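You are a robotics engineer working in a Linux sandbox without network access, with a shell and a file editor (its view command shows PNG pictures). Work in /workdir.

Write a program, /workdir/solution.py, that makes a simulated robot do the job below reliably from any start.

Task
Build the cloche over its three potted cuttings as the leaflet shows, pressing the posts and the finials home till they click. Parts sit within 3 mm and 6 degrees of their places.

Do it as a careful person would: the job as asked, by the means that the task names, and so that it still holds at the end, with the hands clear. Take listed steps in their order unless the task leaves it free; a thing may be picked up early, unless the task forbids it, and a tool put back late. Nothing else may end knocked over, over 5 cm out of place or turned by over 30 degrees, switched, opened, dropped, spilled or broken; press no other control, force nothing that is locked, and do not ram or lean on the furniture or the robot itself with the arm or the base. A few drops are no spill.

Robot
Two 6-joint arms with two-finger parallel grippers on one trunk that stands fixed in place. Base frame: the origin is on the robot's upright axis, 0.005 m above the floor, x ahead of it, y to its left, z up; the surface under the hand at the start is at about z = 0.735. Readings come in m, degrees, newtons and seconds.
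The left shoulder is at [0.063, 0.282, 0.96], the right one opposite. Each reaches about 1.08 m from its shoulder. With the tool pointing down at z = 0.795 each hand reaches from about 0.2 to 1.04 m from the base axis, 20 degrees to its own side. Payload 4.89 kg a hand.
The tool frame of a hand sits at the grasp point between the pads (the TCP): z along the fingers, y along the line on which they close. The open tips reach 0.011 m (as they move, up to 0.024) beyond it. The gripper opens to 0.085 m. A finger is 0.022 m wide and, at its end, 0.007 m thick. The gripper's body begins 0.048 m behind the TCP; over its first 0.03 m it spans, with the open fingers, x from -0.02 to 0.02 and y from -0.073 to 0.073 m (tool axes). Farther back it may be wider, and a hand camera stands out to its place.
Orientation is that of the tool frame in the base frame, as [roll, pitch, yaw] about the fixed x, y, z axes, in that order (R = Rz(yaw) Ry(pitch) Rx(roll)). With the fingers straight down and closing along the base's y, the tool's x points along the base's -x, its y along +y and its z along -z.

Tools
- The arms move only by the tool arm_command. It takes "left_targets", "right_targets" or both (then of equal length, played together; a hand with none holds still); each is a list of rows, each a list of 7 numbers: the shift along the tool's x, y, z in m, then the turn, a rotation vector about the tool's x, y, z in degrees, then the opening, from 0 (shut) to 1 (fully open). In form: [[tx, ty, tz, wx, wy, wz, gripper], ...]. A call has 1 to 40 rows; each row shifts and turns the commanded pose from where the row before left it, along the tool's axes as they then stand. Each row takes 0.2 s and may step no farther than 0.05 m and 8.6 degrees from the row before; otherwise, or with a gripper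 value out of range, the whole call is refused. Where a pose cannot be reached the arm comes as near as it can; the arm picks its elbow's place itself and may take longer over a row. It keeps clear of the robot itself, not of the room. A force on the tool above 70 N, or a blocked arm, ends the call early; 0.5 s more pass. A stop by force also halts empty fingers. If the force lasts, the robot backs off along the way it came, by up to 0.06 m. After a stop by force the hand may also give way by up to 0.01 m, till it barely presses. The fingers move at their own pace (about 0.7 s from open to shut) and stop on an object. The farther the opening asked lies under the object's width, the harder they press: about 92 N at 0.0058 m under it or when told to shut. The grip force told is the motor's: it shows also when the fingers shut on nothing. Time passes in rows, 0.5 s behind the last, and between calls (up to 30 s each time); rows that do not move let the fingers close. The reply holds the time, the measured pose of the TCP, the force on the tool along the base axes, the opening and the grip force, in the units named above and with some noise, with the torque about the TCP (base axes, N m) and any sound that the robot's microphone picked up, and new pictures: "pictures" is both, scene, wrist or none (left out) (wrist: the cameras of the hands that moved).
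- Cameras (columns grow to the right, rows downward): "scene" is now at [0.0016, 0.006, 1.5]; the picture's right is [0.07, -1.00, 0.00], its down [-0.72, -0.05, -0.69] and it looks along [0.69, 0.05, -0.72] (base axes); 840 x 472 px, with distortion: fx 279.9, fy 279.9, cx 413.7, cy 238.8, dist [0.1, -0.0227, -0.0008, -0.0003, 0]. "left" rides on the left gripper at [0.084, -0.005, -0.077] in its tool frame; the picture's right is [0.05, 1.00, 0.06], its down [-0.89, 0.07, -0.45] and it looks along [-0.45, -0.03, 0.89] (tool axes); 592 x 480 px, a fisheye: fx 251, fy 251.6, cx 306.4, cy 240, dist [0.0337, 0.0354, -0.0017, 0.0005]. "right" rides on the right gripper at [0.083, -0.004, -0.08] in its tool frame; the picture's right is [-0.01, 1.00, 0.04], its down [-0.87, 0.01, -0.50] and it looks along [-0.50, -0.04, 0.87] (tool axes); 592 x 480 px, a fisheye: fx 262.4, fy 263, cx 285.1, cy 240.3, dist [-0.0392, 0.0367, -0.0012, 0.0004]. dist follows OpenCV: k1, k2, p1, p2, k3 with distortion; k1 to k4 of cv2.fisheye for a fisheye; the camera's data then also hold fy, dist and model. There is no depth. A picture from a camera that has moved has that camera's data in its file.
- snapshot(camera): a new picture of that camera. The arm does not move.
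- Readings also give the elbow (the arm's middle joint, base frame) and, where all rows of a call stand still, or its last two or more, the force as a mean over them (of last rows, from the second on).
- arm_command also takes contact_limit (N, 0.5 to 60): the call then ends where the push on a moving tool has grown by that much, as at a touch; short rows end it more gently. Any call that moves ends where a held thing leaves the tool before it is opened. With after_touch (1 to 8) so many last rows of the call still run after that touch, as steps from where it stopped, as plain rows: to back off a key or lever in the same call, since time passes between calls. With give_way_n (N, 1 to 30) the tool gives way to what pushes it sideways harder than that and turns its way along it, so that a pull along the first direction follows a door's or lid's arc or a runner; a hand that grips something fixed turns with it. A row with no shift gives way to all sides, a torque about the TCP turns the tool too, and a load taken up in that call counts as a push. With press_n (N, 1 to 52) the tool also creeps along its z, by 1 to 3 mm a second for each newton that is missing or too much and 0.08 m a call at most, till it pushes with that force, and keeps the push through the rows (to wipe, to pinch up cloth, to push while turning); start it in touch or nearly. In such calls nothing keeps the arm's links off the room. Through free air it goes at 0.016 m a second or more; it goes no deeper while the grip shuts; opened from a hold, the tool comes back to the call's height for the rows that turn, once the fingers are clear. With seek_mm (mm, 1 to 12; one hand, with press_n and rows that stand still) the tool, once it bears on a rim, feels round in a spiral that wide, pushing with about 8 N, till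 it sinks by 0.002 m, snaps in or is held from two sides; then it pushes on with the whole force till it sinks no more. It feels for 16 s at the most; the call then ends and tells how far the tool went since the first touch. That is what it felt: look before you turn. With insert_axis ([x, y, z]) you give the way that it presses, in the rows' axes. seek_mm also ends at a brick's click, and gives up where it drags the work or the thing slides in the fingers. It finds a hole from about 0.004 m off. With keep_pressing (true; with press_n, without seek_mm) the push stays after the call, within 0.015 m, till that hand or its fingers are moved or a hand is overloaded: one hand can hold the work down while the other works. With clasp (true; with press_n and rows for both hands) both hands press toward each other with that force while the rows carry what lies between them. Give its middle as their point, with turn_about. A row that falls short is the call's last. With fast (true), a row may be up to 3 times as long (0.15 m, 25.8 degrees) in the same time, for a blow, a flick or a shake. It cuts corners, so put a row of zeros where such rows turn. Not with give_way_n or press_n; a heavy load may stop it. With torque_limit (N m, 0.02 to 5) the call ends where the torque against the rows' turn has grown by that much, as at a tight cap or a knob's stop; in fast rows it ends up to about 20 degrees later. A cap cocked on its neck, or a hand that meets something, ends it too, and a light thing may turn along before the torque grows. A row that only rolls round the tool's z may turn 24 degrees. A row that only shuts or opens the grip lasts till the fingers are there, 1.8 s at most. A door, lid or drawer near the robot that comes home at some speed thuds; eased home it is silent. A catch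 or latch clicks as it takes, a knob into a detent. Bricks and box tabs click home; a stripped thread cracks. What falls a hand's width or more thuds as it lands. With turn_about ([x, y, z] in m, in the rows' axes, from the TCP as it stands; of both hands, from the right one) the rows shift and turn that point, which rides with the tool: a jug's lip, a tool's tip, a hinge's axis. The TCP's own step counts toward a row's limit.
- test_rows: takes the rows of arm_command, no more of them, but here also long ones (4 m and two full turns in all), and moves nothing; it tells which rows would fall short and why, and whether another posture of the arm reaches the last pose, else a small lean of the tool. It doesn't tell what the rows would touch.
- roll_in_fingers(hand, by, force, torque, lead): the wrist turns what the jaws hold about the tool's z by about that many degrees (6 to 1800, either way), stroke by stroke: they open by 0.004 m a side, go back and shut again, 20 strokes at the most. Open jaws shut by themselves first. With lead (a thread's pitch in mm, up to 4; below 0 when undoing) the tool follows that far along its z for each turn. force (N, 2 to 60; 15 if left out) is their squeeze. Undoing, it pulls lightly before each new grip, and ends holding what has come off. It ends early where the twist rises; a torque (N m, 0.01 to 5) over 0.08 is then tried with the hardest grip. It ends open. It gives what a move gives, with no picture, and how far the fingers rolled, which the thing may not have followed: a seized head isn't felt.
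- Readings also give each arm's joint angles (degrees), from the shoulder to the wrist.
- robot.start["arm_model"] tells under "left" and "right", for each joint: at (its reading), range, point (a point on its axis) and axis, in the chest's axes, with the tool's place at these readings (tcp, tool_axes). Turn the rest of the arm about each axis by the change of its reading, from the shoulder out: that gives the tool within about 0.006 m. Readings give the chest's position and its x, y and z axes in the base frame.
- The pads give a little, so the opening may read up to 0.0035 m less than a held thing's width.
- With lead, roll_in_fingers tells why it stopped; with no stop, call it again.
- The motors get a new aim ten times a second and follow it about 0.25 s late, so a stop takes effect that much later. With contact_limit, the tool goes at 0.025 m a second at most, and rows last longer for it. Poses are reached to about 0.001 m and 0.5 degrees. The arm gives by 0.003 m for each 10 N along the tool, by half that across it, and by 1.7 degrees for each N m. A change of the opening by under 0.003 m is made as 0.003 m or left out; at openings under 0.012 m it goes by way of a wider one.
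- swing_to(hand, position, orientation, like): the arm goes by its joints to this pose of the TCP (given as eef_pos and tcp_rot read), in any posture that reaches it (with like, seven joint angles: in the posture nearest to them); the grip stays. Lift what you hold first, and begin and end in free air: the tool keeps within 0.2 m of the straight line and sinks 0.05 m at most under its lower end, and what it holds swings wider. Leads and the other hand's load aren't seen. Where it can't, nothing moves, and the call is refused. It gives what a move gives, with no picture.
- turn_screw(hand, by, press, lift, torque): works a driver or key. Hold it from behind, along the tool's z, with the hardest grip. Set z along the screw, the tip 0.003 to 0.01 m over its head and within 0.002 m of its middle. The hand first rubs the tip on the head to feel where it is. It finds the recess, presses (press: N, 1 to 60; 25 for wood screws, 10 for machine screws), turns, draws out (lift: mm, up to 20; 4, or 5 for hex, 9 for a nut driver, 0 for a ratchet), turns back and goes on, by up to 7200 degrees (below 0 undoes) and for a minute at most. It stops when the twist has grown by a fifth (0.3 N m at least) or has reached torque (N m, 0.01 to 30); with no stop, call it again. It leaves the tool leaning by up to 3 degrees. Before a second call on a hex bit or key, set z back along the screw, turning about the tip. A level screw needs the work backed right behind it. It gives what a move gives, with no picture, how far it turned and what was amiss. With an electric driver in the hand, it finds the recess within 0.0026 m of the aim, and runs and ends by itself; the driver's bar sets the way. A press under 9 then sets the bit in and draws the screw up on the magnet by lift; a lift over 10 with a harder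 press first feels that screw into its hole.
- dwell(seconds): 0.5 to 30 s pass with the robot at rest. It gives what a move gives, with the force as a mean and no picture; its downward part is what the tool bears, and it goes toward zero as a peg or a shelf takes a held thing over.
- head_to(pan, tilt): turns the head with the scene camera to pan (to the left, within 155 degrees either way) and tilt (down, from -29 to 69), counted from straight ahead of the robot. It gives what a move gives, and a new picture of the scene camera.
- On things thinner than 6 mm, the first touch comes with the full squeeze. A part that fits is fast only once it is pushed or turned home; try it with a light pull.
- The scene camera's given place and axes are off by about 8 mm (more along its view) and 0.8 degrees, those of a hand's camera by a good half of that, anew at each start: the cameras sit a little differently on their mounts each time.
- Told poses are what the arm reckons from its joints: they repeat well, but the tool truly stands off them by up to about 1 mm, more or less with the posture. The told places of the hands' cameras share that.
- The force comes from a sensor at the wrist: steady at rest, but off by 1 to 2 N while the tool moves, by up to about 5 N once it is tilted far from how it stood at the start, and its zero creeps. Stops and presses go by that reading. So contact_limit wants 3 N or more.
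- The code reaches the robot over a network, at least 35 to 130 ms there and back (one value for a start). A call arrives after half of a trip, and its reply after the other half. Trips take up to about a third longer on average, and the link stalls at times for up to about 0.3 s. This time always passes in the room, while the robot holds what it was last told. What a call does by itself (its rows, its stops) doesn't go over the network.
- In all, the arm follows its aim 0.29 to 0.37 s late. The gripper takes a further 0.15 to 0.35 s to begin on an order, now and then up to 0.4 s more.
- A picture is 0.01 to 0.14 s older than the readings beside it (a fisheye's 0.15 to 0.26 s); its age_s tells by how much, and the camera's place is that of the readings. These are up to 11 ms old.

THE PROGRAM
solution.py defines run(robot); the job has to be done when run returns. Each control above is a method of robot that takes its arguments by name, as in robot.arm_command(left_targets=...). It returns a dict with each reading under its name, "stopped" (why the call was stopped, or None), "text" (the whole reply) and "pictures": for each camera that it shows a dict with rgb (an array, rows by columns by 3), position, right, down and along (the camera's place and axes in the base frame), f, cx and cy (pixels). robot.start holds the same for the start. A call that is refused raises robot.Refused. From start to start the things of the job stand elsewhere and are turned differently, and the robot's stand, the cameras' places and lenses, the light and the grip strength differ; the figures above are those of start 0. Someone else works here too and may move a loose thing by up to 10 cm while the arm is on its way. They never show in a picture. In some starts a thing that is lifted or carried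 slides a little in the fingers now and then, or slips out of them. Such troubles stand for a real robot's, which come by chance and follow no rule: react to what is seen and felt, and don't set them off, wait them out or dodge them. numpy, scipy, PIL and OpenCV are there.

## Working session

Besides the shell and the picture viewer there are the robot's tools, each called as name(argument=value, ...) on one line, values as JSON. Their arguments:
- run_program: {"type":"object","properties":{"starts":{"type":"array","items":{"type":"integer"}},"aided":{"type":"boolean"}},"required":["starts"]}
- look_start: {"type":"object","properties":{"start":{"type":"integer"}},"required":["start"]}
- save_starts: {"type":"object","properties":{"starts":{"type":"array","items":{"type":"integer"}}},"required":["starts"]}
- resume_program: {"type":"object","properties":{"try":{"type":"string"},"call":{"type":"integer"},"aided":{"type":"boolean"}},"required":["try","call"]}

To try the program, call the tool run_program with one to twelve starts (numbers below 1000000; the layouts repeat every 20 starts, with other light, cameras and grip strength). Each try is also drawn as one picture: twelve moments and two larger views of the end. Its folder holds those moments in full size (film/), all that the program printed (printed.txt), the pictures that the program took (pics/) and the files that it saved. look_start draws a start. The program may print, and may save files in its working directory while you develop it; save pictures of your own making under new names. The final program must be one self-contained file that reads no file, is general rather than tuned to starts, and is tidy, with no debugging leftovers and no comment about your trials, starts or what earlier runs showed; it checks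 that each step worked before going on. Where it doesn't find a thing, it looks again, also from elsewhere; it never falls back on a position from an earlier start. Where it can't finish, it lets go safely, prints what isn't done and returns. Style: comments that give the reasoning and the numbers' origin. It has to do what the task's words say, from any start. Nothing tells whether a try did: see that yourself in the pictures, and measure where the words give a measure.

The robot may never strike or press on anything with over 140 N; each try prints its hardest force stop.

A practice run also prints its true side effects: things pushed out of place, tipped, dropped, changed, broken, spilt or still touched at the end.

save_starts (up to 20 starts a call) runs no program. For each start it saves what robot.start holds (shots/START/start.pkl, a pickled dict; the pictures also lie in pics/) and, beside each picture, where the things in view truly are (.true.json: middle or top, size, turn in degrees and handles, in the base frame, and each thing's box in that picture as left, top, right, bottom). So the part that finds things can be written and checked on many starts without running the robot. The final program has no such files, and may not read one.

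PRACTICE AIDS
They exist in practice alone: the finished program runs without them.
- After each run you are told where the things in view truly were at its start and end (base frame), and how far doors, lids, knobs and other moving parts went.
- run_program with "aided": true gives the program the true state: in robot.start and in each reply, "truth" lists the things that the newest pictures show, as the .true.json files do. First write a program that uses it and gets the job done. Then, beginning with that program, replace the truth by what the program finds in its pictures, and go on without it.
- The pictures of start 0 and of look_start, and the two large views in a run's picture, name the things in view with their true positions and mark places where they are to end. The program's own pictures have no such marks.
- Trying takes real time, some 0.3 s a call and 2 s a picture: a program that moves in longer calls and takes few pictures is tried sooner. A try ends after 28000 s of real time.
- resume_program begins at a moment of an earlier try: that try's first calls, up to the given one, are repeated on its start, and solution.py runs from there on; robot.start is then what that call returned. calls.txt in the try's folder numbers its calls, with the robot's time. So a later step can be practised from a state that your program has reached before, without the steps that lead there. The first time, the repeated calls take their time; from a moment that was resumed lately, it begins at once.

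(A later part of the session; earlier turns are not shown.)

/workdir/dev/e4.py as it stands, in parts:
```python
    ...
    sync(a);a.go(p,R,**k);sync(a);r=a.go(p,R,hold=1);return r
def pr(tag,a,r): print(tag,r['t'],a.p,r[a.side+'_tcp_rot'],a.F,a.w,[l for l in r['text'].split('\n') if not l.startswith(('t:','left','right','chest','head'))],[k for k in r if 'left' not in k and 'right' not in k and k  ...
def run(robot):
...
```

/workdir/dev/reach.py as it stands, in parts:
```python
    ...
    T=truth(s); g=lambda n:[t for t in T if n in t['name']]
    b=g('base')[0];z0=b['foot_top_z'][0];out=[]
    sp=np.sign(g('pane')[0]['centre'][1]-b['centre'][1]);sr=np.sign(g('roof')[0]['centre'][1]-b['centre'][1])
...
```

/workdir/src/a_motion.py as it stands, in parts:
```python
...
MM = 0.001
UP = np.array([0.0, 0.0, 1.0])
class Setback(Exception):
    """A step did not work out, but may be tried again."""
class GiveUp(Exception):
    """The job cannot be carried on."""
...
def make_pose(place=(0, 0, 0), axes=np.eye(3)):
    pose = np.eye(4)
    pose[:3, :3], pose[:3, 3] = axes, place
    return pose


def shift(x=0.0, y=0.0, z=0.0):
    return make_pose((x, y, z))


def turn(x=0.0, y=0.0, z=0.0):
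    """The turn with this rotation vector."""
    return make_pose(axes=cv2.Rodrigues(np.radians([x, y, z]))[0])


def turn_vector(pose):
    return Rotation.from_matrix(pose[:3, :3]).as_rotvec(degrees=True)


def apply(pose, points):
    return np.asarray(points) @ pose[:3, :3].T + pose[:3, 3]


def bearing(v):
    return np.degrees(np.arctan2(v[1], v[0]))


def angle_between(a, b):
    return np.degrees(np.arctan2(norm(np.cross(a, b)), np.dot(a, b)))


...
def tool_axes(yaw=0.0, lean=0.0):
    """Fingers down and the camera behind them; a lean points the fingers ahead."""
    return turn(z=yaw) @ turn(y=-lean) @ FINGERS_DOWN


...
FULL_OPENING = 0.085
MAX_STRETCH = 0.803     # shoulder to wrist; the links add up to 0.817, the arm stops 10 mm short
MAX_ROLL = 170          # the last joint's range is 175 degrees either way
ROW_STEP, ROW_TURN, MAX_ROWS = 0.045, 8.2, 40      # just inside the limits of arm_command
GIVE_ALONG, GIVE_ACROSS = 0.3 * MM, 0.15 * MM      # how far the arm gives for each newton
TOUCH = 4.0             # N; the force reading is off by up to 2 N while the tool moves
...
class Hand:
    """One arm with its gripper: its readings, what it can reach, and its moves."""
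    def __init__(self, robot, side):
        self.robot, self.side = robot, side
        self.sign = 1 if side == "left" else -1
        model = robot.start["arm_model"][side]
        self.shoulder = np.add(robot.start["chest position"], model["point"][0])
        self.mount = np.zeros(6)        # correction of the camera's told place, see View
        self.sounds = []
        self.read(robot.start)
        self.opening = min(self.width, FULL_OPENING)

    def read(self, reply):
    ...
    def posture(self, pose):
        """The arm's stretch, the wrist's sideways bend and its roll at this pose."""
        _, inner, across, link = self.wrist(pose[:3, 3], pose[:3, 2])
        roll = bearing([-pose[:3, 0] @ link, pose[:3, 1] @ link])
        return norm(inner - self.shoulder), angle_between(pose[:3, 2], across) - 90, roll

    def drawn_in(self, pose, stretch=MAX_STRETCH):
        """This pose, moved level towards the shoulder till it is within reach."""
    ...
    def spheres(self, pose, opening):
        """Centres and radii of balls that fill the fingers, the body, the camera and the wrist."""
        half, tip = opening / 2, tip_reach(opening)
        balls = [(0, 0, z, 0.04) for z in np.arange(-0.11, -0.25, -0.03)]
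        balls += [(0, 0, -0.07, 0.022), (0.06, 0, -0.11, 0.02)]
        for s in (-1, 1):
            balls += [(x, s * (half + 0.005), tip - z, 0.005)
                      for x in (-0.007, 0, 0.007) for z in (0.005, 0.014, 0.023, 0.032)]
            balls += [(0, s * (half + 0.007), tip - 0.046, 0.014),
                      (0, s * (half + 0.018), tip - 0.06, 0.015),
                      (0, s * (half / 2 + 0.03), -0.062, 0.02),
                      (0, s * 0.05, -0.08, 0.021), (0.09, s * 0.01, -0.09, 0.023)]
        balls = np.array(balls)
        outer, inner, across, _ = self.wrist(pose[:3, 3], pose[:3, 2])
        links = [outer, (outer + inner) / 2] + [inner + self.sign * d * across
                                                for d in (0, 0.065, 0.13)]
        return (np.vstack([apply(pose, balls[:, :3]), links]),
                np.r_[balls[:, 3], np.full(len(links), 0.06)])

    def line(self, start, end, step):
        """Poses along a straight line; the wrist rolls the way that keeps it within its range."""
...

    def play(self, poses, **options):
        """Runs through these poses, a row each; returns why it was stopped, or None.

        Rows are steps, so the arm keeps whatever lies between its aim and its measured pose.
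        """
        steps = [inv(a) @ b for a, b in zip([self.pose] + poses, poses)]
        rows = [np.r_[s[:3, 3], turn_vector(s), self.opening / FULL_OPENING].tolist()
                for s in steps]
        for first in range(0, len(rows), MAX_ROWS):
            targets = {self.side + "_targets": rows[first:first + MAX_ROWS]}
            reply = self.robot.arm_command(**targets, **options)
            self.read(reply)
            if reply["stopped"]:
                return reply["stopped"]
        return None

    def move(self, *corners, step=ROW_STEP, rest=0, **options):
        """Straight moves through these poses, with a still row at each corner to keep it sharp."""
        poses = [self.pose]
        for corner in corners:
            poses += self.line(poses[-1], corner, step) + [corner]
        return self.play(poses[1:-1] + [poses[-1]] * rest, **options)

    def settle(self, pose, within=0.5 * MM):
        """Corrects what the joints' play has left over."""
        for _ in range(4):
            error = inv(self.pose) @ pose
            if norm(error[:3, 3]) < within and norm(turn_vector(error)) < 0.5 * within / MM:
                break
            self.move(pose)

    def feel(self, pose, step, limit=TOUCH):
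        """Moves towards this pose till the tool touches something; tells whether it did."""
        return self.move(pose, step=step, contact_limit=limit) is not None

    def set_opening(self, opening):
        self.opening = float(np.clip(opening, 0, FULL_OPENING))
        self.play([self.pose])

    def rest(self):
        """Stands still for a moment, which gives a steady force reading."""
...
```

View /workdir/pics/m.png

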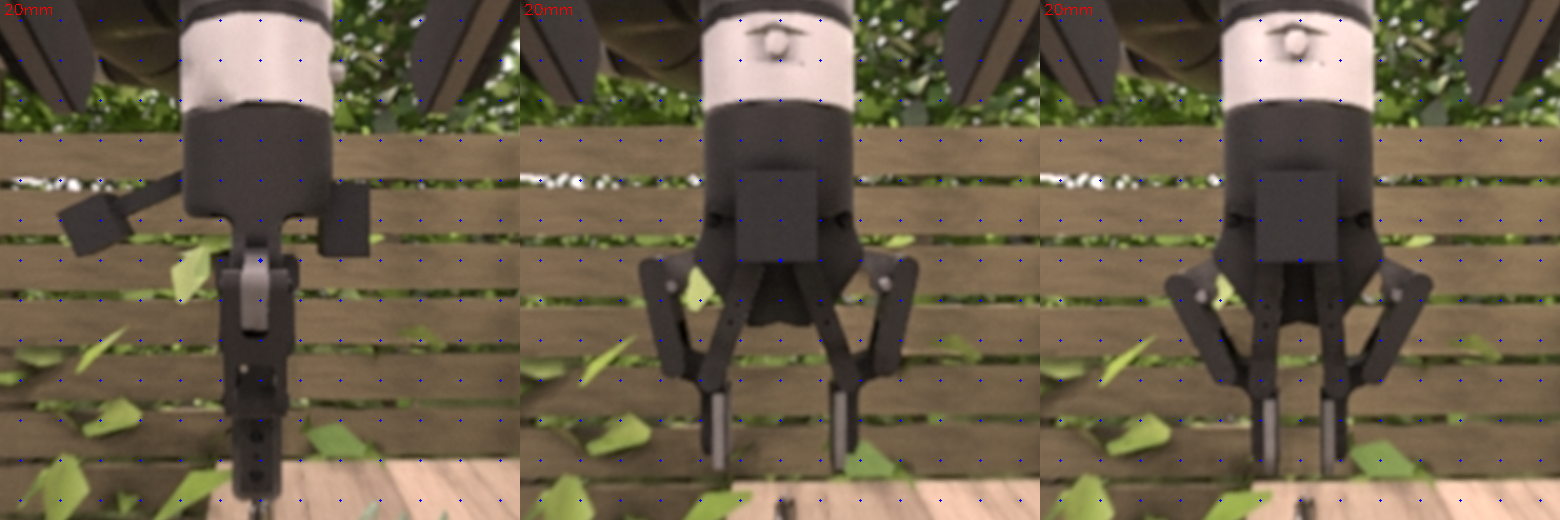

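```bash
cd /workdir; python3 - <<'E'
s=open('src/a_motion.py').read()
a=s.index("        balls = [(0, 0, z, 0.04)");b=s.index("        balls = np.array(balls)")
s=s[:a]+'''        balls = [(0, 0, z, 0.04) for z in np.arange(-0.125, -0.25, -0.03)]
        balls += [(0, 0, -0.07, 0.025), (-0.04, 0, -0.1, 0.024),
                  (0.05, 0, -0.115, 0.015), (0.086, -0.003, -0.097, 0.022)]
        for s in (-1, 1):
            for x in (-0.0065, 0.0065):
                balls += [(x, s * (half + 0.004), tip - 0.004, 0.005),
                          (x, s * (half + 0.008), tip - 0.014, 0.007),
                          (x, s * (half + 0.008), tip - 0.028, 0.007),
                          (1.5 * x, s * (half + 0.008), tip - 0.046, 0.01),
                          (1.5 * x, s * (half + 0.025), tip - 0.05, 0.01),
                          (1.5 * x, s * (half * 0.6 + 0.04), tip - 0.072, 0.012),
                          (1.5 * x, s * (half * 0.2 + 0.056), tip - 0.094, 0.012)]
'''+s[b:]
s=s.replace("        self.read(robot.start)\n","        self.read(robot.start)\n        self.aim = self.pose            # the commanded pose, from which the rows step on\n")
a=s.index("    def play(")
s=s[:a]+'''    def play(self, poses, **options):
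        """Runs through these poses, a row each; returns why it was stopped, or None."""
        for first in range(0, len(poses), MAX_ROWS):
            path = [self.aim] + poses[first:first + MAX_ROWS]
            steps = [inv(a) @ b for a, b in zip(path, path[1:])]
            rows = [np.r_[s[:3, 3], turn_vector(s), self.opening / FULL_OPENING].tolist()
                    for s in steps]
            reply = self.robot.arm_command(**{self.side + "_targets": rows}, **options)
            self.read(reply)
            if reply["stopped"]:
                self.aim = self.stopping_place(path)
                return reply["stopped"]
            self.aim = path[-1]
        return None

    def stopping_place(self, path):
        """After a stop the commanded pose lies on the path, as far along as the tool got."""
        places = [a @ turn(*(t * turn_vector(inv(a) @ b))) + shift(*(t * (b - a)[:3, 3])) - shift()
                  for a, b in zip(path, path[1:])
                  for t in [np.clip((self.pose - a)[:3, 3] @ (b - a)[:3, 3]
                                    / (distance(a, b) ** 2 + 1e-12), 0, 1)]]
        nearest = min(places, key=lambda place: distance(place, self.pose))
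        return nearest if self.is_at(nearest) else self.pose

    def is_at(self, pose):
        """Whether the tool is at this pose, but for the play of the joints."""
        return distance(pose, self.pose) < 2 * MM and norm(turn_vector(inv(pose) @ self.pose)) < 1

    def move(self, *corners, step=ROW_STEP, rest=0, **options):
        """Straight moves through these poses, with a still row at each corner to keep it sharp."""
        poses = [self.aim]
        for corner in corners:
            poses += self.line(poses[-1], corner, step) + [corner]
        return self.play(poses[1:-1] + [poses[-1]] * rest, **options)

    def settle(self, pose, points, within):
        """Brings these points of the tool's frame to within so much of their level places.

        Each joint sticks a little short of its aim or beyond it, by chance, and ignores
        small corrections. So the tool backs off and comes anew till it happens to be close.
        """
        self.move(pose)
        for attempt in range(12):
            miss = norm((apply(self.pose, points) - apply(pose, points))[:, :2], axis=1).max()
            if miss < within * (1 + attempt / 12):
                break
            # A miss that keeps coming back is no chance, so a share of each one is corrected.
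            error = inv(self.aim) @ self.pose
            self.aim = self.aim @ shift(*(0.3 * error[:3, 3])) @ turn(*(0.3 * turn_vector(error)))
            side = (-1) ** attempt
            away = shift(0, side * 2.5 * MM, 4 * MM) @ pose @ turn(0.6 * side, 0.6, side)
            self.play([away, away, pose])

    def sink(self, depth, step, limit=TOUCH):
        """Goes down by this much or till the tool touches something; tells whether it did."""
        return self.move(shift(z=-depth) @ self.aim, step=step, contact_limit=limit) is not None

    def relax(self):
        """Takes the load off the arm by aiming where the tool is."""
        self.move(make_pose(self.pose[:3, 3], self.aim[:3, :3]), step=8 * MM)

    def set_opening(self, opening):
        self.opening = float(np.clip(opening, 0, FULL_OPENING))
        self.play([self.aim])
'''
open('src/a_motion.py','w').write(s)
E
cat > src/b_model.py <<'E'


# ---------------------------------------------------------------------------
# The kit. Sizes are in mm, measured on the parts; all of them share one scale.
# A part's origin is the middle of its foot, its x runs along it and its z up.
# ---------------------------------------------------------------------------

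CORNERS = [(1, 1), (-1, 1), (-1, -1), (1, -1)]
BASE_TOP = 24.8
SOCKET_X, SOCKET_Y = 85.9, 57.3
WELL_PITCH, WELL_FLOOR = 49.0, 8.0
TENON, POST_SHOULDER, POST_LENGTH = 15.2, 119.5, 131.5
PANE_HEIGHT = 103.0
FRAME_FOOT = BASE_TOP - TENON + POST_SHOULDER
FRAME_HEIGHT, ROOF_LIP = 13.4, 6.2
ROOF_FOOT = FRAME_FOOT + FRAME_HEIGHT - ROOF_LIP
RIDGE_TOP, RIDGE_PIN_X, RIDGE_PIN = 58.0, 73.6, 11.0
FINIAL_RADIUS, FINIAL_LENGTH = 7.7, 29.5
POST_PITCH, PANE_PITCH, STAND_FLOOR = 47.7, 34.1, 7.3


def block(length, width, low, high, x=0.0, y=0.0):
    return [(x + a * length / 2, y + b * width / 2, z) for a, b in CORNERS for z in (low, high)]


def ring(radius, z, x=0.0, y=0.0, sides=20):
    return [(x + radius * np.cos(a), y + radius * np.sin(a), z)
            for a in np.arange(sides) * 2 * np.pi / sides]


class Solid:
    """A convex piece of a part."""

    def __init__(self, stuff, corners):
        self.stuff, self.corners = stuff, corners
        self.hull = ConvexHull(corners)
        self.planes = np.unique(self.hull.equations.round(7), axis=0)
        self.middle = (corners.max(0) + corners.min(0)) / 2
        self.half = (corners.max(0) - corners.min(0)) / 2

    def distance(self, points):
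        """A close lower bound of the distance to these points; below 0 inside."""
        to_faces = (points @ self.planes[:, :3].T + self.planes[:, 3]).max(-1)
        to_box = norm(np.maximum(abs(points - self.middle) - self.half, 0), axis=-1)
        return np.where(to_box > 0, np.maximum(to_faces, to_box), to_faces)


def kit_solids():
    def pane(length):
        return [("acrylic", block(length, 4.15, 0, PANE_HEIGHT))]

    ribs = [("steel", block(6.7, 6.7, TENON, POST_SHOULDER, a * 6.15, b * 6.15))
            for a, b in CORNERS]
    return {
        "base": [("green", block(202, 145, 0, BASE_TOP))],
        "pot": [("clay", ring(14.5, 0) + ring(18.5, 33)), ("clay", ring(20.3, 33) + ring(20.3, 46)),
                ("leaf", ring(19, 46, sides=10) + ring(19, 70, sides=10) + ring(12, 85, sides=10))],
        "post": ribs + [("steel", block(7.6, 7.6, TENON, POST_SHOULDER)),
                        ("steel", block(10.9, 10.9, 0, TENON)),
                        ("steel", ring(3.1, POST_SHOULDER, sides=8) + ring(3.1, 128, sides=8)
                         + ring(1.5, POST_LENGTH, sides=8))],
        "short pane": pane(105), "long pane": pane(162),
        "frame": [("green", block(192.7, 20.9, 0, FRAME_HEIGHT, y=s * SOCKET_Y)) for s in (-1, 1)]
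        + [("green", block(20.9, 135.5, 0, FRAME_HEIGHT, x=s * SOCKET_X)) for s in (-1, 1)],
        "roof": [("green", block(179, 121.8, ROOF_LIP, 10.4)),
                 ("green", block(179, 16, 50, RIDGE_TOP)),
                 ("green", block(62, 11.4, RIDGE_TOP, 77.3)),
                 ("acrylic", block(179, 116, 10.4, 11) + block(179, 16, 49, 50))],
        "finial": [("brass", ring(7.5, 0) + ring(FINIAL_RADIUS, 18.5)),
                   ("brass", ring(6.8, 18.5) + ring(0.8, FINIAL_LENGTH))],
        "post stand": [("wood", block(195, 42, 0, 22))],
        "pane stand": [("wood", block(57, 135, 0, 28))],
    }


def finial_grip():
    """A lying finial (its x points down) is taken leaning 50 degrees over its tip.

    Turned upright, it then leaves the tool leaning only 40 degrees the other way. The
    pads' lowest corner is 16 mm along it and 1.5 mm off the table, so that the other
    corner stays above the finial's foot and off the ridge.
    """
    axes = turn(y=-90) @ tool_axes(0, -50)
    return shift(x=(FINIAL_RADIUS - 1.5) * MM, z=16 * MM) @ axes @ shift(0.011, 0, -0.024)


def grips_at(height, beyond, leans, y=0.0):
    """Grips from above on a point that lies this far beyond the TCP, with these leans."""
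    return [shift(0, y * MM, height * MM) @ tool_axes(0, lean) @ shift(z=-beyond * MM)
            for lean in leans]


class Kind:
    """What the parts of one name have in common.

    turns: in how many ways round it looks the same. width: where it is gripped.
    room: by how much more the fingers open. squeeze: by how much less they shut.
    grips: poses of the tool on it. seats: its poses on the base.
    lift: how far it rises before it is free. depth: how far it sinks into its seat.
    feet: the points that have to find their way in. play: by how much they may miss.
    """

    def __init__(self, name, solids, scale, turns=2, width=0, room=18, squeeze=None, grips=(),
                 seats=(), lift=10, depth=0, feet=((0, 0, 0),), play=0.4, clicks=False):
        def scaled(pose):
            return make_pose(pose[:3, 3] * scale, pose[:3, :3])

        size = scale * MM
        self.name, self.clicks = name, clicks
        self.solids = [Solid(stuff, np.array(corners) * size) for stuff, corners in solids]
        self.corners = np.vstack([solid.corners for solid in self.solids])
        self.turns = [turn(z=360 * i / turns) for i in range(turns)]
        self.width, self.opening = width * size, width * size + room * MM
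        self.shut = 0.0 if squeeze is None else self.width - squeeze * MM
        self.grips = [scaled(grip) for grip in grips]
        self.seats = [shift(x * size, y * size, z * size) @ turn(z=yaw) for x, y, z, yaw in seats]
        self.lift, self.depth, self.play = lift * size, depth * size, play * MM
        self.feet = np.array(feet) * size


def make_kit(scale):
    sockets = [(a * SOCKET_X, b * SOCKET_Y) for a, b in CORNERS]
    pane = dict(width=4.15, grips=grips_at(PANE_HEIGHT - 12, 10, (0, 8, 16)), lift=26,
                depth=FRAME_FOOT - BASE_TOP, play=0.35)
    handling = {
        # 3 mm of squeeze are some 25 N, on the pot's rim alone.
        "pot": dict(turns=24, width=40.7, room=16, squeeze=3, depth=BASE_TOP - WELL_FLOOR,
                    grips=grips_at(39, 11, (0, 10, 20, 30, 40)), play=1.0,
                    seats=[(i * WELL_PITCH, 0, WELL_FLOOR, 0) for i in (-1, 0, 1)]),
        "post": dict(turns=4, width=19, room=14, grips=grips_at(100, 11, (0, 10, 20)), lift=20,
                     seats=[(x, y, BASE_TOP - TENON, 0) for x, y in sockets], depth=TENON,
                     play=0.5, clicks=True),
        "short pane": dict(pane, seats=[(s * SOCKET_X, 0, BASE_TOP, 90) for s in (-1, 1)],
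                           feet=[(s * 52, 0, 0) for s in (-1, 1)]),
        "long pane": dict(pane, seats=[(0, s * SOCKET_Y, BASE_TOP, 0) for s in (-1, 1)],
                          feet=[(s * 81, 0, 0) for s in (-1, 1)]),
        "frame": dict(width=20.9, grips=grips_at(2, 24, (0,), y=SOCKET_Y), play=0.7,
                      seats=[(0, 0, FRAME_FOOT, 0)], depth=POST_LENGTH - POST_SHOULDER,
                      feet=[(x, y, 0) for x, y in sockets]),
        "roof": dict(width=11.4, grips=grips_at(69, 17, (0, 10, 20)), depth=ROOF_LIP,
                     seats=[(0, 0, ROOF_FOOT, 0)], feet=[(s * 74, 0, 0) for s in (-1, 1)]),
        "finial": dict(turns=24, width=2 * FINIAL_RADIUS, room=14, grips=[finial_grip()],
                       seats=[(s * RIDGE_PIN_X, 0, ROOF_FOOT + RIDGE_TOP, 0) for s in (-1, 1)],
                       depth=RIDGE_PIN, clicks=True),
    }
    return {name: Kind(name, solids, scale, **handling.get(name, {}))
            for name, solids in kit_solids().items()}


class Part:
    """One thing. Its pose is kept relative to what carries it: a hand, a stand or the base."""

    def __init__(self, kind, local, carrier=None):
        self.kind, self.name = kind, kind.name
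        self.local, self.carrier = local, carrier

    @property
    def pose(self):
        return self.local if self.carrier is None else self.carrier.pose @ self.local

    def put(self, pose, carrier=None):
        self.carrier = carrier
        self.local = pose if carrier is None else inv(carrier.pose) @ pose

    def corners(self):
        return apply(self.pose, self.kind.corners)

    def clearance(self, centres, radii):
        """The least gap between this part and some balls."""
        points = apply(inv(self.pose), centres)
        return min((solid.distance(points) - radii).min() for solid in self.kind.solids)
E
cat > src/d_job.py <<'E'


# ---------------------------------------------------------------------------
# The job
# ---------------------------------------------------------------------------

HEADROOM = 0.03         # under whatever travels over the table
LOOK_HEIGHT = 0.065     # over a grip: the part is then in full view ahead of the fingertips
MAX_PRESS = 58          # N; a push fit takes up to 49 N, and the arm stops at 70 N


def excess(value, allowed):
    return max(0.0, value - allowed)


class Builder:
    def __init__(self, robot):
        self.robot = robot
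        self.hands = [Hand(robot, "left"), Hand(robot, "right")]
        self.world = World(robot, self.hands)

    # Planning ---------------------------------------------------------------

    def cost(self, hand, pose, opening, obstacles, rise=0.0):
        """How awkward it is to work at this pose and so much above it; inf where it can't be."""
        stretch, bend, roll = hand.posture(shift(z=rise) @ pose)
        if stretch > MAX_STRETCH or abs(roll) > MAX_ROLL or abs(bend) > 60:
            return np.inf
        centres, radii = hand.spheres(pose, opening)
        gap = min([0.03] + [part.clearance(centres, radii) for part in obstacles
                            if distance(part.pose, pose) < 0.45])
        if gap < 0:
            return np.inf
        # The leaflet and the plants behind the kit are not modelled, so the camera
        # had better stay on the robot's side of the parts.
        beyond = excess((centres[:, 0] + radii).max(), self.world.far_edge - 0.03)
        return (0.02 / (gap + 0.002) + excess(stretch, 0.76) / 0.02 + excess(abs(roll), 90) / 100
                + angle_between(pose[:3, 2], -UP) / 12 + abs(bend) / 60 + beyond / 0.03)

    def grips(self, part):
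        kind = part.kind
        if part.name == "finial":
            return kind.grips
        return [way @ grip for way in kind.turns for grip in kind.grips]

    def plan(self, part, goals):
        """The best (cost, hand, grip, index of the goal) to take a part to one of these poses."""
        kind, others = part.kind, self.world.others(part)
        picks = [(self.cost(hand, part.pose @ grip, kind.opening, others, kind.lift), hand, grip)
                 for hand in self.hands for grip in self.grips(part)]
        best, known = (np.inf, None, None, None), {}
        for first, hand, grip in sorted(picks, key=lambda pick: pick[0]):
            if first >= best[0]:
                break
            for index, goal in enumerate(goals):
                key = hand.side, tuple((goal @ grip).round(4).flat)
                if key not in known:
                    known[key] = self.cost(hand, goal @ grip, kind.opening, others,
                                           kind.depth + 0.025)
                if first + known[key] < best[0]:
                    best = first + known[key], hand, grip, index
        return best

    def free_seats(self, kind):
        """The seats on the base that are still empty, in all their ways round."""
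        taken = [part.local for part in self.world.built() if part.kind is kind]
        return [seat @ way for seat in kind.seats for way in kind.turns
                if all(distance(seat, other) > 0.01 for other in taken)]

    # Moving about -----------------------------------------------------------

    def travel(self, hand, goal, rise=0.01):
        """Goes up, over everything on the way, and down to this pose."""
        for other in self.hands:
            if other is not hand:
                self.park(other)
        self.fly(hand, goal, rise)

    def fly(self, hand, goal, rise):
        load = self.world.load(hand)
        hang, sweep = 0.03, 0.11
        if load is not None:
            corners = apply(load.local, load.kind.corners)
            hang = max(hang, *((-corners @ pose[2, :3]).max() for pose in (hand.aim, goal)))
            sweep = max(sweep, norm(corners, axis=1).max() + 0.02)
        way = np.linspace(hand.aim[:2, 3], goal[:2, 3], 20)
        height = self.world.top_near(way, sweep) + hang + HEADROOM
        corners = [shift(z=rise) @ hand.aim]
        if norm(way[0] - way[-1]) > 0.015 or norm(turn_vector(inv(hand.aim) @ goal)) > 10:
            ends = [hand.drawn_in(shift(z=excess(height, pose[2, 3])) @ pose)
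                    for pose in (corners[0], goal)]
            corners = ends if norm((ends[0] - corners[0])[:2, 3]) < MM else corners + ends
        corners = [corner for corner in corners if distance(corner, goal) > 3 * MM]
        self.go(hand, *corners, goal)

    def go(self, hand, *corners, **options):
        """A move through free air."""
        stopped = hand.move(*corners, rest=1, **options)
        if not hand.is_at(hand.aim):
            hand.aim = hand.pose
        if stopped:
            raise Setback(f"the {hand.side} arm was stopped: {stopped}")

    def park(self, hand):
        """Takes a hand back to its own side, out of the other's way."""
        home = shift(0.38, hand.sign * 0.36, self.world.table + 0.34) @ tool_axes()
        if distance(hand.aim, home) > 0.01:
            self.fly(hand, home, 0.01)

    # Taking and setting parts -----------------------------------------------

    def pick(self, part, goals):
        """Takes a part with a grip that suits one of goals(); returns the hand."""
        kind = part.kind
        for _ in range(6):
            _, hand, grip, _ = self.plan(part, goals())
            if hand is None:
                raise GiveUp(f"no hand can take the {part.name} to its place")
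            above = hand.drawn_in(shift(z=LOOK_HEIGHT) @ part.pose @ grip)
            hand.opening = max(kind.opening, 0.06)
            self.travel(hand, above)
            self.world.locate(part, hand)
            above = hand.drawn_in(shift(z=LOOK_HEIGHT) @ part.pose @ grip)
            if distance(above, hand.aim) < 0.012 and norm(turn_vector(inv(above) @ hand.aim)) < 10:
                break
        else:
            raise Setback(f"the {part.name} is never where it was last seen")
        goal = part.pose @ grip
        hand.opening = kind.opening
        self.go(hand, hand.drawn_in(shift(z=0.045) @ goal), step=8 * MM)
        if hand.move(goal, step=5 * MM, contact_limit=5) and distance(hand.pose, goal) > 3 * MM:
            raise Setback(f"the fingers met something on their way to the {part.name}")
        hand.set_opening(kind.shut)
        if abs(hand.width - kind.width) > 3 * MM:
            hand.set_opening(kind.opening)
            raise Setback(f"the fingers shut to {hand.width / MM:.1f} mm on the {part.name}")
        # The pads centre the part and square it to themselves; the rest stays as it was.
        off = inv(hand.pose) @ goal
        part.carrier = hand
        part.local = shift(off[0, 3], 0, off[2, 3]) @ turn(y=turn_vector(off)[1]) @ inv(grip)
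        self.world.note_grip(part, hand)
        self.go(hand, shift(z=kind.lift) @ hand.aim, step=10 * MM)
        return hand

    def best_seat(self, hand, part):
        kind, others = part.kind, self.world.others(part)
        return min(self.free_seats(kind), key=lambda seat: self.cost(
            hand, self.world.base.pose @ seat @ inv(part.local), kind.opening, others,
            kind.depth + 0.025))

    def set_in(self, hand, part):
        """Takes the held part to a seat and lowers it in; it is still held afterwards."""
        kind, base = part.kind, self.world.base
        seat = self.best_seat(hand, part)

        def tool_at(height):
            return shift(z=height) @ base.pose @ seat @ inv(part.local)

        def height():
            return hand.pose[2, 3] - tool_at(0)[2, 3]

        self.travel(hand, tool_at(kind.depth + 0.02))
        self.world.line_up(part, hand, seat)
        hand.settle(tool_at(kind.depth + 3 * MM), apply(part.local, kind.feet), kind.play)
        hand.sounds.clear()
        for _ in range(3):
            if not hand.sink(8 * MM, 1.5 * MM) and not hand.sink(excess(height(), 4 * MM), 5 * MM, 6):
                hand.sink(15 * MM, 1.5 * MM)
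            dbg('touch', part.name, height() / MM, hand.force, hand.torque)
            if height() < 3.5 * MM:
                break
            self.wiggle(hand, part)
        else:
            raise Setback(f"the {part.name} sticks {height() / MM:.0f} mm short of its seat")
        if kind.clicks:
            self.press(hand)
            dbg('pressed', height() / MM, hand.sounds)
        return seat

    def wiggle(self, hand, part):
        """Circles with a light push, wider each time, till the part drops off the rim it is on."""
        start, level = shift(z=-1.6 * MM) @ hand.aim, hand.pose[2, 3]
        middle = shift(*part.pose[:3, 3])
        for radius in np.array([0.8, 1.3, 1.8, 2.4, 3.0]) * MM:
            angles = np.arange(1, 17) * np.pi / 4
            hand.play([shift(radius * np.cos(a), radius * np.sin(a)) @ middle
                       @ turn(z=0.4 * radius / MM * np.sin(1.5 * a)) @ inv(middle) @ start
                       for a in angles])
            dbg('wiggle', radius / MM, (level - hand.pose[2, 3]) / MM, hand.force, hand.torque)
            if level - hand.pose[2, 3] > 1.1 * MM:
                break
        hand.relax()

    def press(self, hand):
        """Pushes down harder and harder till the part clicks; tells whether it did."""
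        def clicked():
            return any(word in sound for sound in hand.sounds for word in ("snap", "click"))

        hand.play([hand.aim] * 2)
        zero = hand.force
        for _ in range(12):
            push = hand.force - zero
            dbg('  push', push, hand.pose[2, 3] / MM)
            if clicked() or push[2] > MAX_PRESS - 2:
                break
            # The arm does not give evenly, so the tool yields to what pushes it aside.
            more = min(12, MAX_PRESS - push[2]) * GIVE_ALONG
            if hand.move(shift(*(push[:2] * GIVE_ACROSS), -more) @ hand.aim, rest=2):
                break
        hand.relax()
        return clicked()

    def let_go(self, hand, part, pose, carrier=None):
        hand.set_opening(part.kind.opening)
        part.put(pose, carrier)
        self.go(hand, hand.drawn_in(shift(z=LOOK_HEIGHT) @ hand.aim), step=20 * MM)

    # Making room ------------------------------------------------------------

    def base_strain(self, offset):
        """How far the arms would have to stretch for the parts still to go on a shifted base."""
        pose, worst = shift(*offset) @ self.world.base.pose, 0.0
        for part in self.world.loose():
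            if part.name != "finial":
                hand = min(self.hands, key=lambda h: norm(h.shoulder - part.pose[:3, 3]))
                kind = part.kind
                for seat in kind.seats:
                    tool = shift(z=kind.depth + 0.03) @ pose @ seat @ kind.grips[0]
                    worst = max(worst, hand.posture(tool)[0])
        return worst

    def base_offset(self):
        """The shortest clear slide of the base that brings all its seats within easy reach."""
        world = self.world
        rim = apply(world.base.pose, outline(block(202, 145, 12, 12)[::2], 15) * MM * world.scale)
        others = [part for part in world.parts
                  if world.base not in (part, part.carrier) and part.carrier not in self.hands]

        def gap(offset):
            way = np.concatenate([rim + t * np.r_[offset, 0] for t in np.linspace(0, 1, 8)])
            return [part.clearance(way, 0) for part in others]

        allowed = np.minimum(gap((0, 0)), 0.025) - MM
        offsets = [np.array(o) * 0.01 for o in itertools.product(range(-20, 1), range(-14, 15, 2))]
        offsets.sort(key=lambda o: norm(o) + 10 * excess(self.base_strain(o), 0.78))
        return next(o for o in offsets if np.all(gap(o) >= allowed))

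    def slide_base(self, hand):
        """Draws the base nearer by the post that the hand has just clicked into it."""
        offset = self.base_offset()
        dbg('offset', offset, self.base_strain(offset))
        if norm(offset) > 0.015:
            self.go(hand, shift(*offset) @ hand.aim, step=6 * MM)
            hand.relax()
            self.world.base.put(shift(*offset) @ self.world.base.pose)

    # The steps --------------------------------------------------------------

    def install(self, name):
        world = self.world
        kind = world.kit[name]

        def goals():
            return [world.base.pose @ seat for seat in self.free_seats(kind)]

        part = min((p for p in world.loose() if p.kind is kind),
                   key=lambda p: self.plan(p, goals())[0])
        hand = self.pick(part, goals)
        seat = self.set_in(hand, part)
        if name == "post":
            self.slide_base(hand)
        self.let_go(hand, part, world.base.pose @ seat, world.base)
        world.confirm(part, hand)

    def build(self):
        self.world.survey(self)
        for name in ("pot", "post", "short pane", "long pane", "frame", "roof", "finial"):
            while self.free_seats(self.world.kit[name]):
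                self.install(name)
        for hand in self.hands:
            self.park(hand)


def outline(corners, step):
    corners = np.array(corners, float)
    return np.vstack([np.linspace(a, b, int(norm(b - a) / step) + 1, endpoint=False)
                      for a, b in zip(corners, np.roll(corners, -1, 0))])
E
cat > dev/truthworld.py <<'E'

import pickle, time, traceback
np.set_printoptions(precision=2, suppress=True, linewidth=200)
LOG = []
def dbg(*a): print('   ', *[round(float(x), 3) if isinstance(x, float) else x for x in a])
NAMES = {'cloche base': 'base', 'potted coleus cutting': 'pot', 'short acrylic pane': 'short pane', 'long acrylic pane': 'long pane', 'cloche top frame': 'frame', 'cloche roof': 'roof', 'grooved post': 'post', 'brass finial': 'finial'}
def tpose(t):
    c = t['centre']
    if t['tilt'] > 45: return shift(*c) @ turn(z=t['yaw']) @ turn(y=90) @ shift(z=-t['size'][2] / 2)
    return shift(c[0], c[1], t['foot_top_z'][0]) @ turn(z=t['yaw'])
class World:
    def __init__(self, robot, hands):
        self.robot, self.hands = robot, hands
        T = [t for t in robot.start['truth'] if t['name'] in NAMES]
        b = next(t for t in T if t['name'] == 'cloche base')
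        self.table = b['foot_top_z'][0]; self.scale = (b['size'][0] + b['size'][1]) / .347
        self.kit = make_kit(self.scale)
        self.parts = [Part(self.kit[NAMES[t['name']]], tpose(t)) for t in T]
        self.base = next(p for p in self.parts if p.name == 'base')
        self.far_edge = max(p.corners()[:, 0].max() for p in self.parts)
        for n, k, d in (('post', 'post stand', 0), ('pane', 'pane stand', 90)):
            P = np.array([p.pose[:3, 3] for p in self.parts if p.name.endswith(n)])
            self.parts.append(Part(self.kit[k], shift(*P.mean(0)[:2], self.table) @ turn(z=d + bearing(P[-1] - P[0]))))
    def others(self, part): return [p for p in self.parts if p is not part]
    def built(self): return [p for p in self.parts if p.carrier is self.base]
    def loose(self): return [p for p in self.parts if p.kind.seats and p.carrier is not self.base and p.carrier not in self.hands]
    def load(self, hand): return next((p for p in self.parts if p.carrier is hand), None)
    def top_near(self, way, sweep):
        top = self.table + 0.09
        for p in self.parts:
            if p.carrier not in self.hands:
                c = p.corners()
                if norm(c[:, None, :2] - way, axis=-1).min() < sweep + .1: top = max(top, c[:, 2].max())
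        return top
    def snap(self, hand, tag, part=None, seat=None):
        r = self.robot.snapshot(camera=hand.side)
        p = {k: v for k, v in r['pictures'][hand.side].items() if k != 'rgb'}
        LOG.append(dict(tag=tag, side=hand.side, pic=p, tool=hand.pose, width=hand.width, truth=r.get('truth'), seat=seat,
                        part=None if part is None else self.parts.index(part),
                        parts=[(q.name, q.pose, 'hand' if q.carrier in self.hands else 'base' if q.carrier is self.base else None) for q in self.parts]))
        return r['truth']
    def update(self, part, T, carrier=None):
        C = [tpose(t) for t in T if NAMES.get(t['name']) == part.name]
        if not C: return print('not in view', part.name)
        new = min(C, key=lambda q: distance(q, part.pose))
        if distance(new, part.pose) > .004: print('MOVED', part.name, (new - part.pose)[:3, 3] * 1e3)
        ways = [np.eye(4)] if part.name == 'finial' else part.kind.turns
        part.put(min((new @ w for w in ways), key=lambda q: norm(q - part.pose)))
    def survey(self, b):
        for h in self.hands:
            b.park(self.hands[h is self.hands[0]])
            for x, y in ((.58, .36), (.84, .34), (.8, .06), (.58, .06)):
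                b.go(h, h.drawn_in(shift(x, y * h.sign, self.table + .3) @ tool_axes(), .78)); self.snap(h, 'survey')
            c = self.base.pose[:3, 3] + [0, 0, .025]; az = bearing(c - h.shoulder)
            for yaw, lean, roll, d, ang in ((0, 25, 0, .26, 20), (-100, 0, 0, .24, 5), (-50, 10, 20, .26, 15), (50, 10, -20, .26, 15), (100, 0, 0, .24, 5), (155, 0, 0, .24, 0)):
                A = tool_axes(az + yaw * h.sign, lean) @ turn(x=roll * h.sign)
                T = shift(*c) @ A @ shift(-.084 + d * np.sin(np.radians(ang)), 0, .078 - d * np.cos(np.radians(ang)))
                T[2, 3] = max(T[2, 3], self.table + .19)
                b.go(h, h.drawn_in(T, .78)); self.snap(h, 'cal')
    def locate(self, part, hand): self.update(part, self.snap(hand, 'locate', part))
    def note_grip(self, part, hand):
        self.snap(hand, 'grip', part); dbg('grip', part.name, hand.side, hand.width / MM, np.array(hand.posture(hand.pose)), angle_between(hand.pose[:3, 2], -UP))
    def line_up(self, part, hand, seat):
        T = self.snap(hand, 'lineup', part, seat); self.update(self.base, T)
        c = apply(part.pose, [0, 0, part.kind.corners[:, 2].max() / 2])
        C = [t for t in T if NAMES.get(t['name']) == part.name]
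        if C:
            t = min(C, key=lambda t: norm(t['centre'] - c)); e = (t['centre'] - c) @ hand.pose[:3, :3] * 1e3
            dbg('SLIP' if norm(e) > 2 or t['tilt'] > 1 else 'inhand', part.name, e, t['tilt'], hand.width / MM, hand.sounds)
    def confirm(self, part, hand):
        T = self.snap(hand, 'confirm', part); self.update(self.base, T)
        C = [t for t in T if NAMES.get(t['name']) == part.name]
        t = min(C, key=lambda t: distance(tpose(t), part.pose))
        print('SET', part.name, (inv(part.pose) @ tpose(t))[:3, 3] * 1e3, t['tilt'])
def run(robot):
    try: Builder(robot).build()
    except Exception: traceback.print_exc(file=__import__('sys').stdout)
    pickle.dump(LOG, open('log.pkl', 'wb'))
    print('.\n' * 800)
E
cat src/a_motion.py src/b_model.py src/d_job.py dev/truthworld.py > solution.py; python3 -c "
import solution,time,pickle
class R: start=pickle.load(open('shots/0/start.pkl','rb'))
import json
R.start['truth']=json.load(open('shots/0/pics/000_scene.true.json'))['things']
b=solution.Builder(R);w=b.world
for p in w.loose():
    t=time.time();r=b.plan(p,[w.base.pose@s for s in b.free_seats(p.kind)]);print(p.name,round(r[0],2),r[1] and r[1].side,round(time.time()-t,2))
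t=time.time();print(b.base_offset(),time.time()-t)
"; sed -i "s/print('.\\\\n' \* 800)/print(' ' * 1500)/" dev/truthworld.py; cat src/a_motion.py src/b_model.py src/d_job.py dev/truthworld.py > solution.py; tail -1 solution.py
```

```text
pot 4.24 left 0.55
pot 2.1 left 0.51
pot 3.67 right 0.46
short pane 3.5 left 0.01
short pane 3.5 left 0.01
long pane 3.5 left 0.01
long pane 3.5 left 0.01
frame 1.25 right 0.01
roof 4.92 right 0.0
post 1.47 left 0.03
post 1.4 left 0.02
post 1.88 left 0.03
post 1.77 left 0.03
finial 9.75 left 0.06
finial inf None 0.0
[-0.03 -0.04] 0.5955967903137207
    print(' ' * 1500)
```

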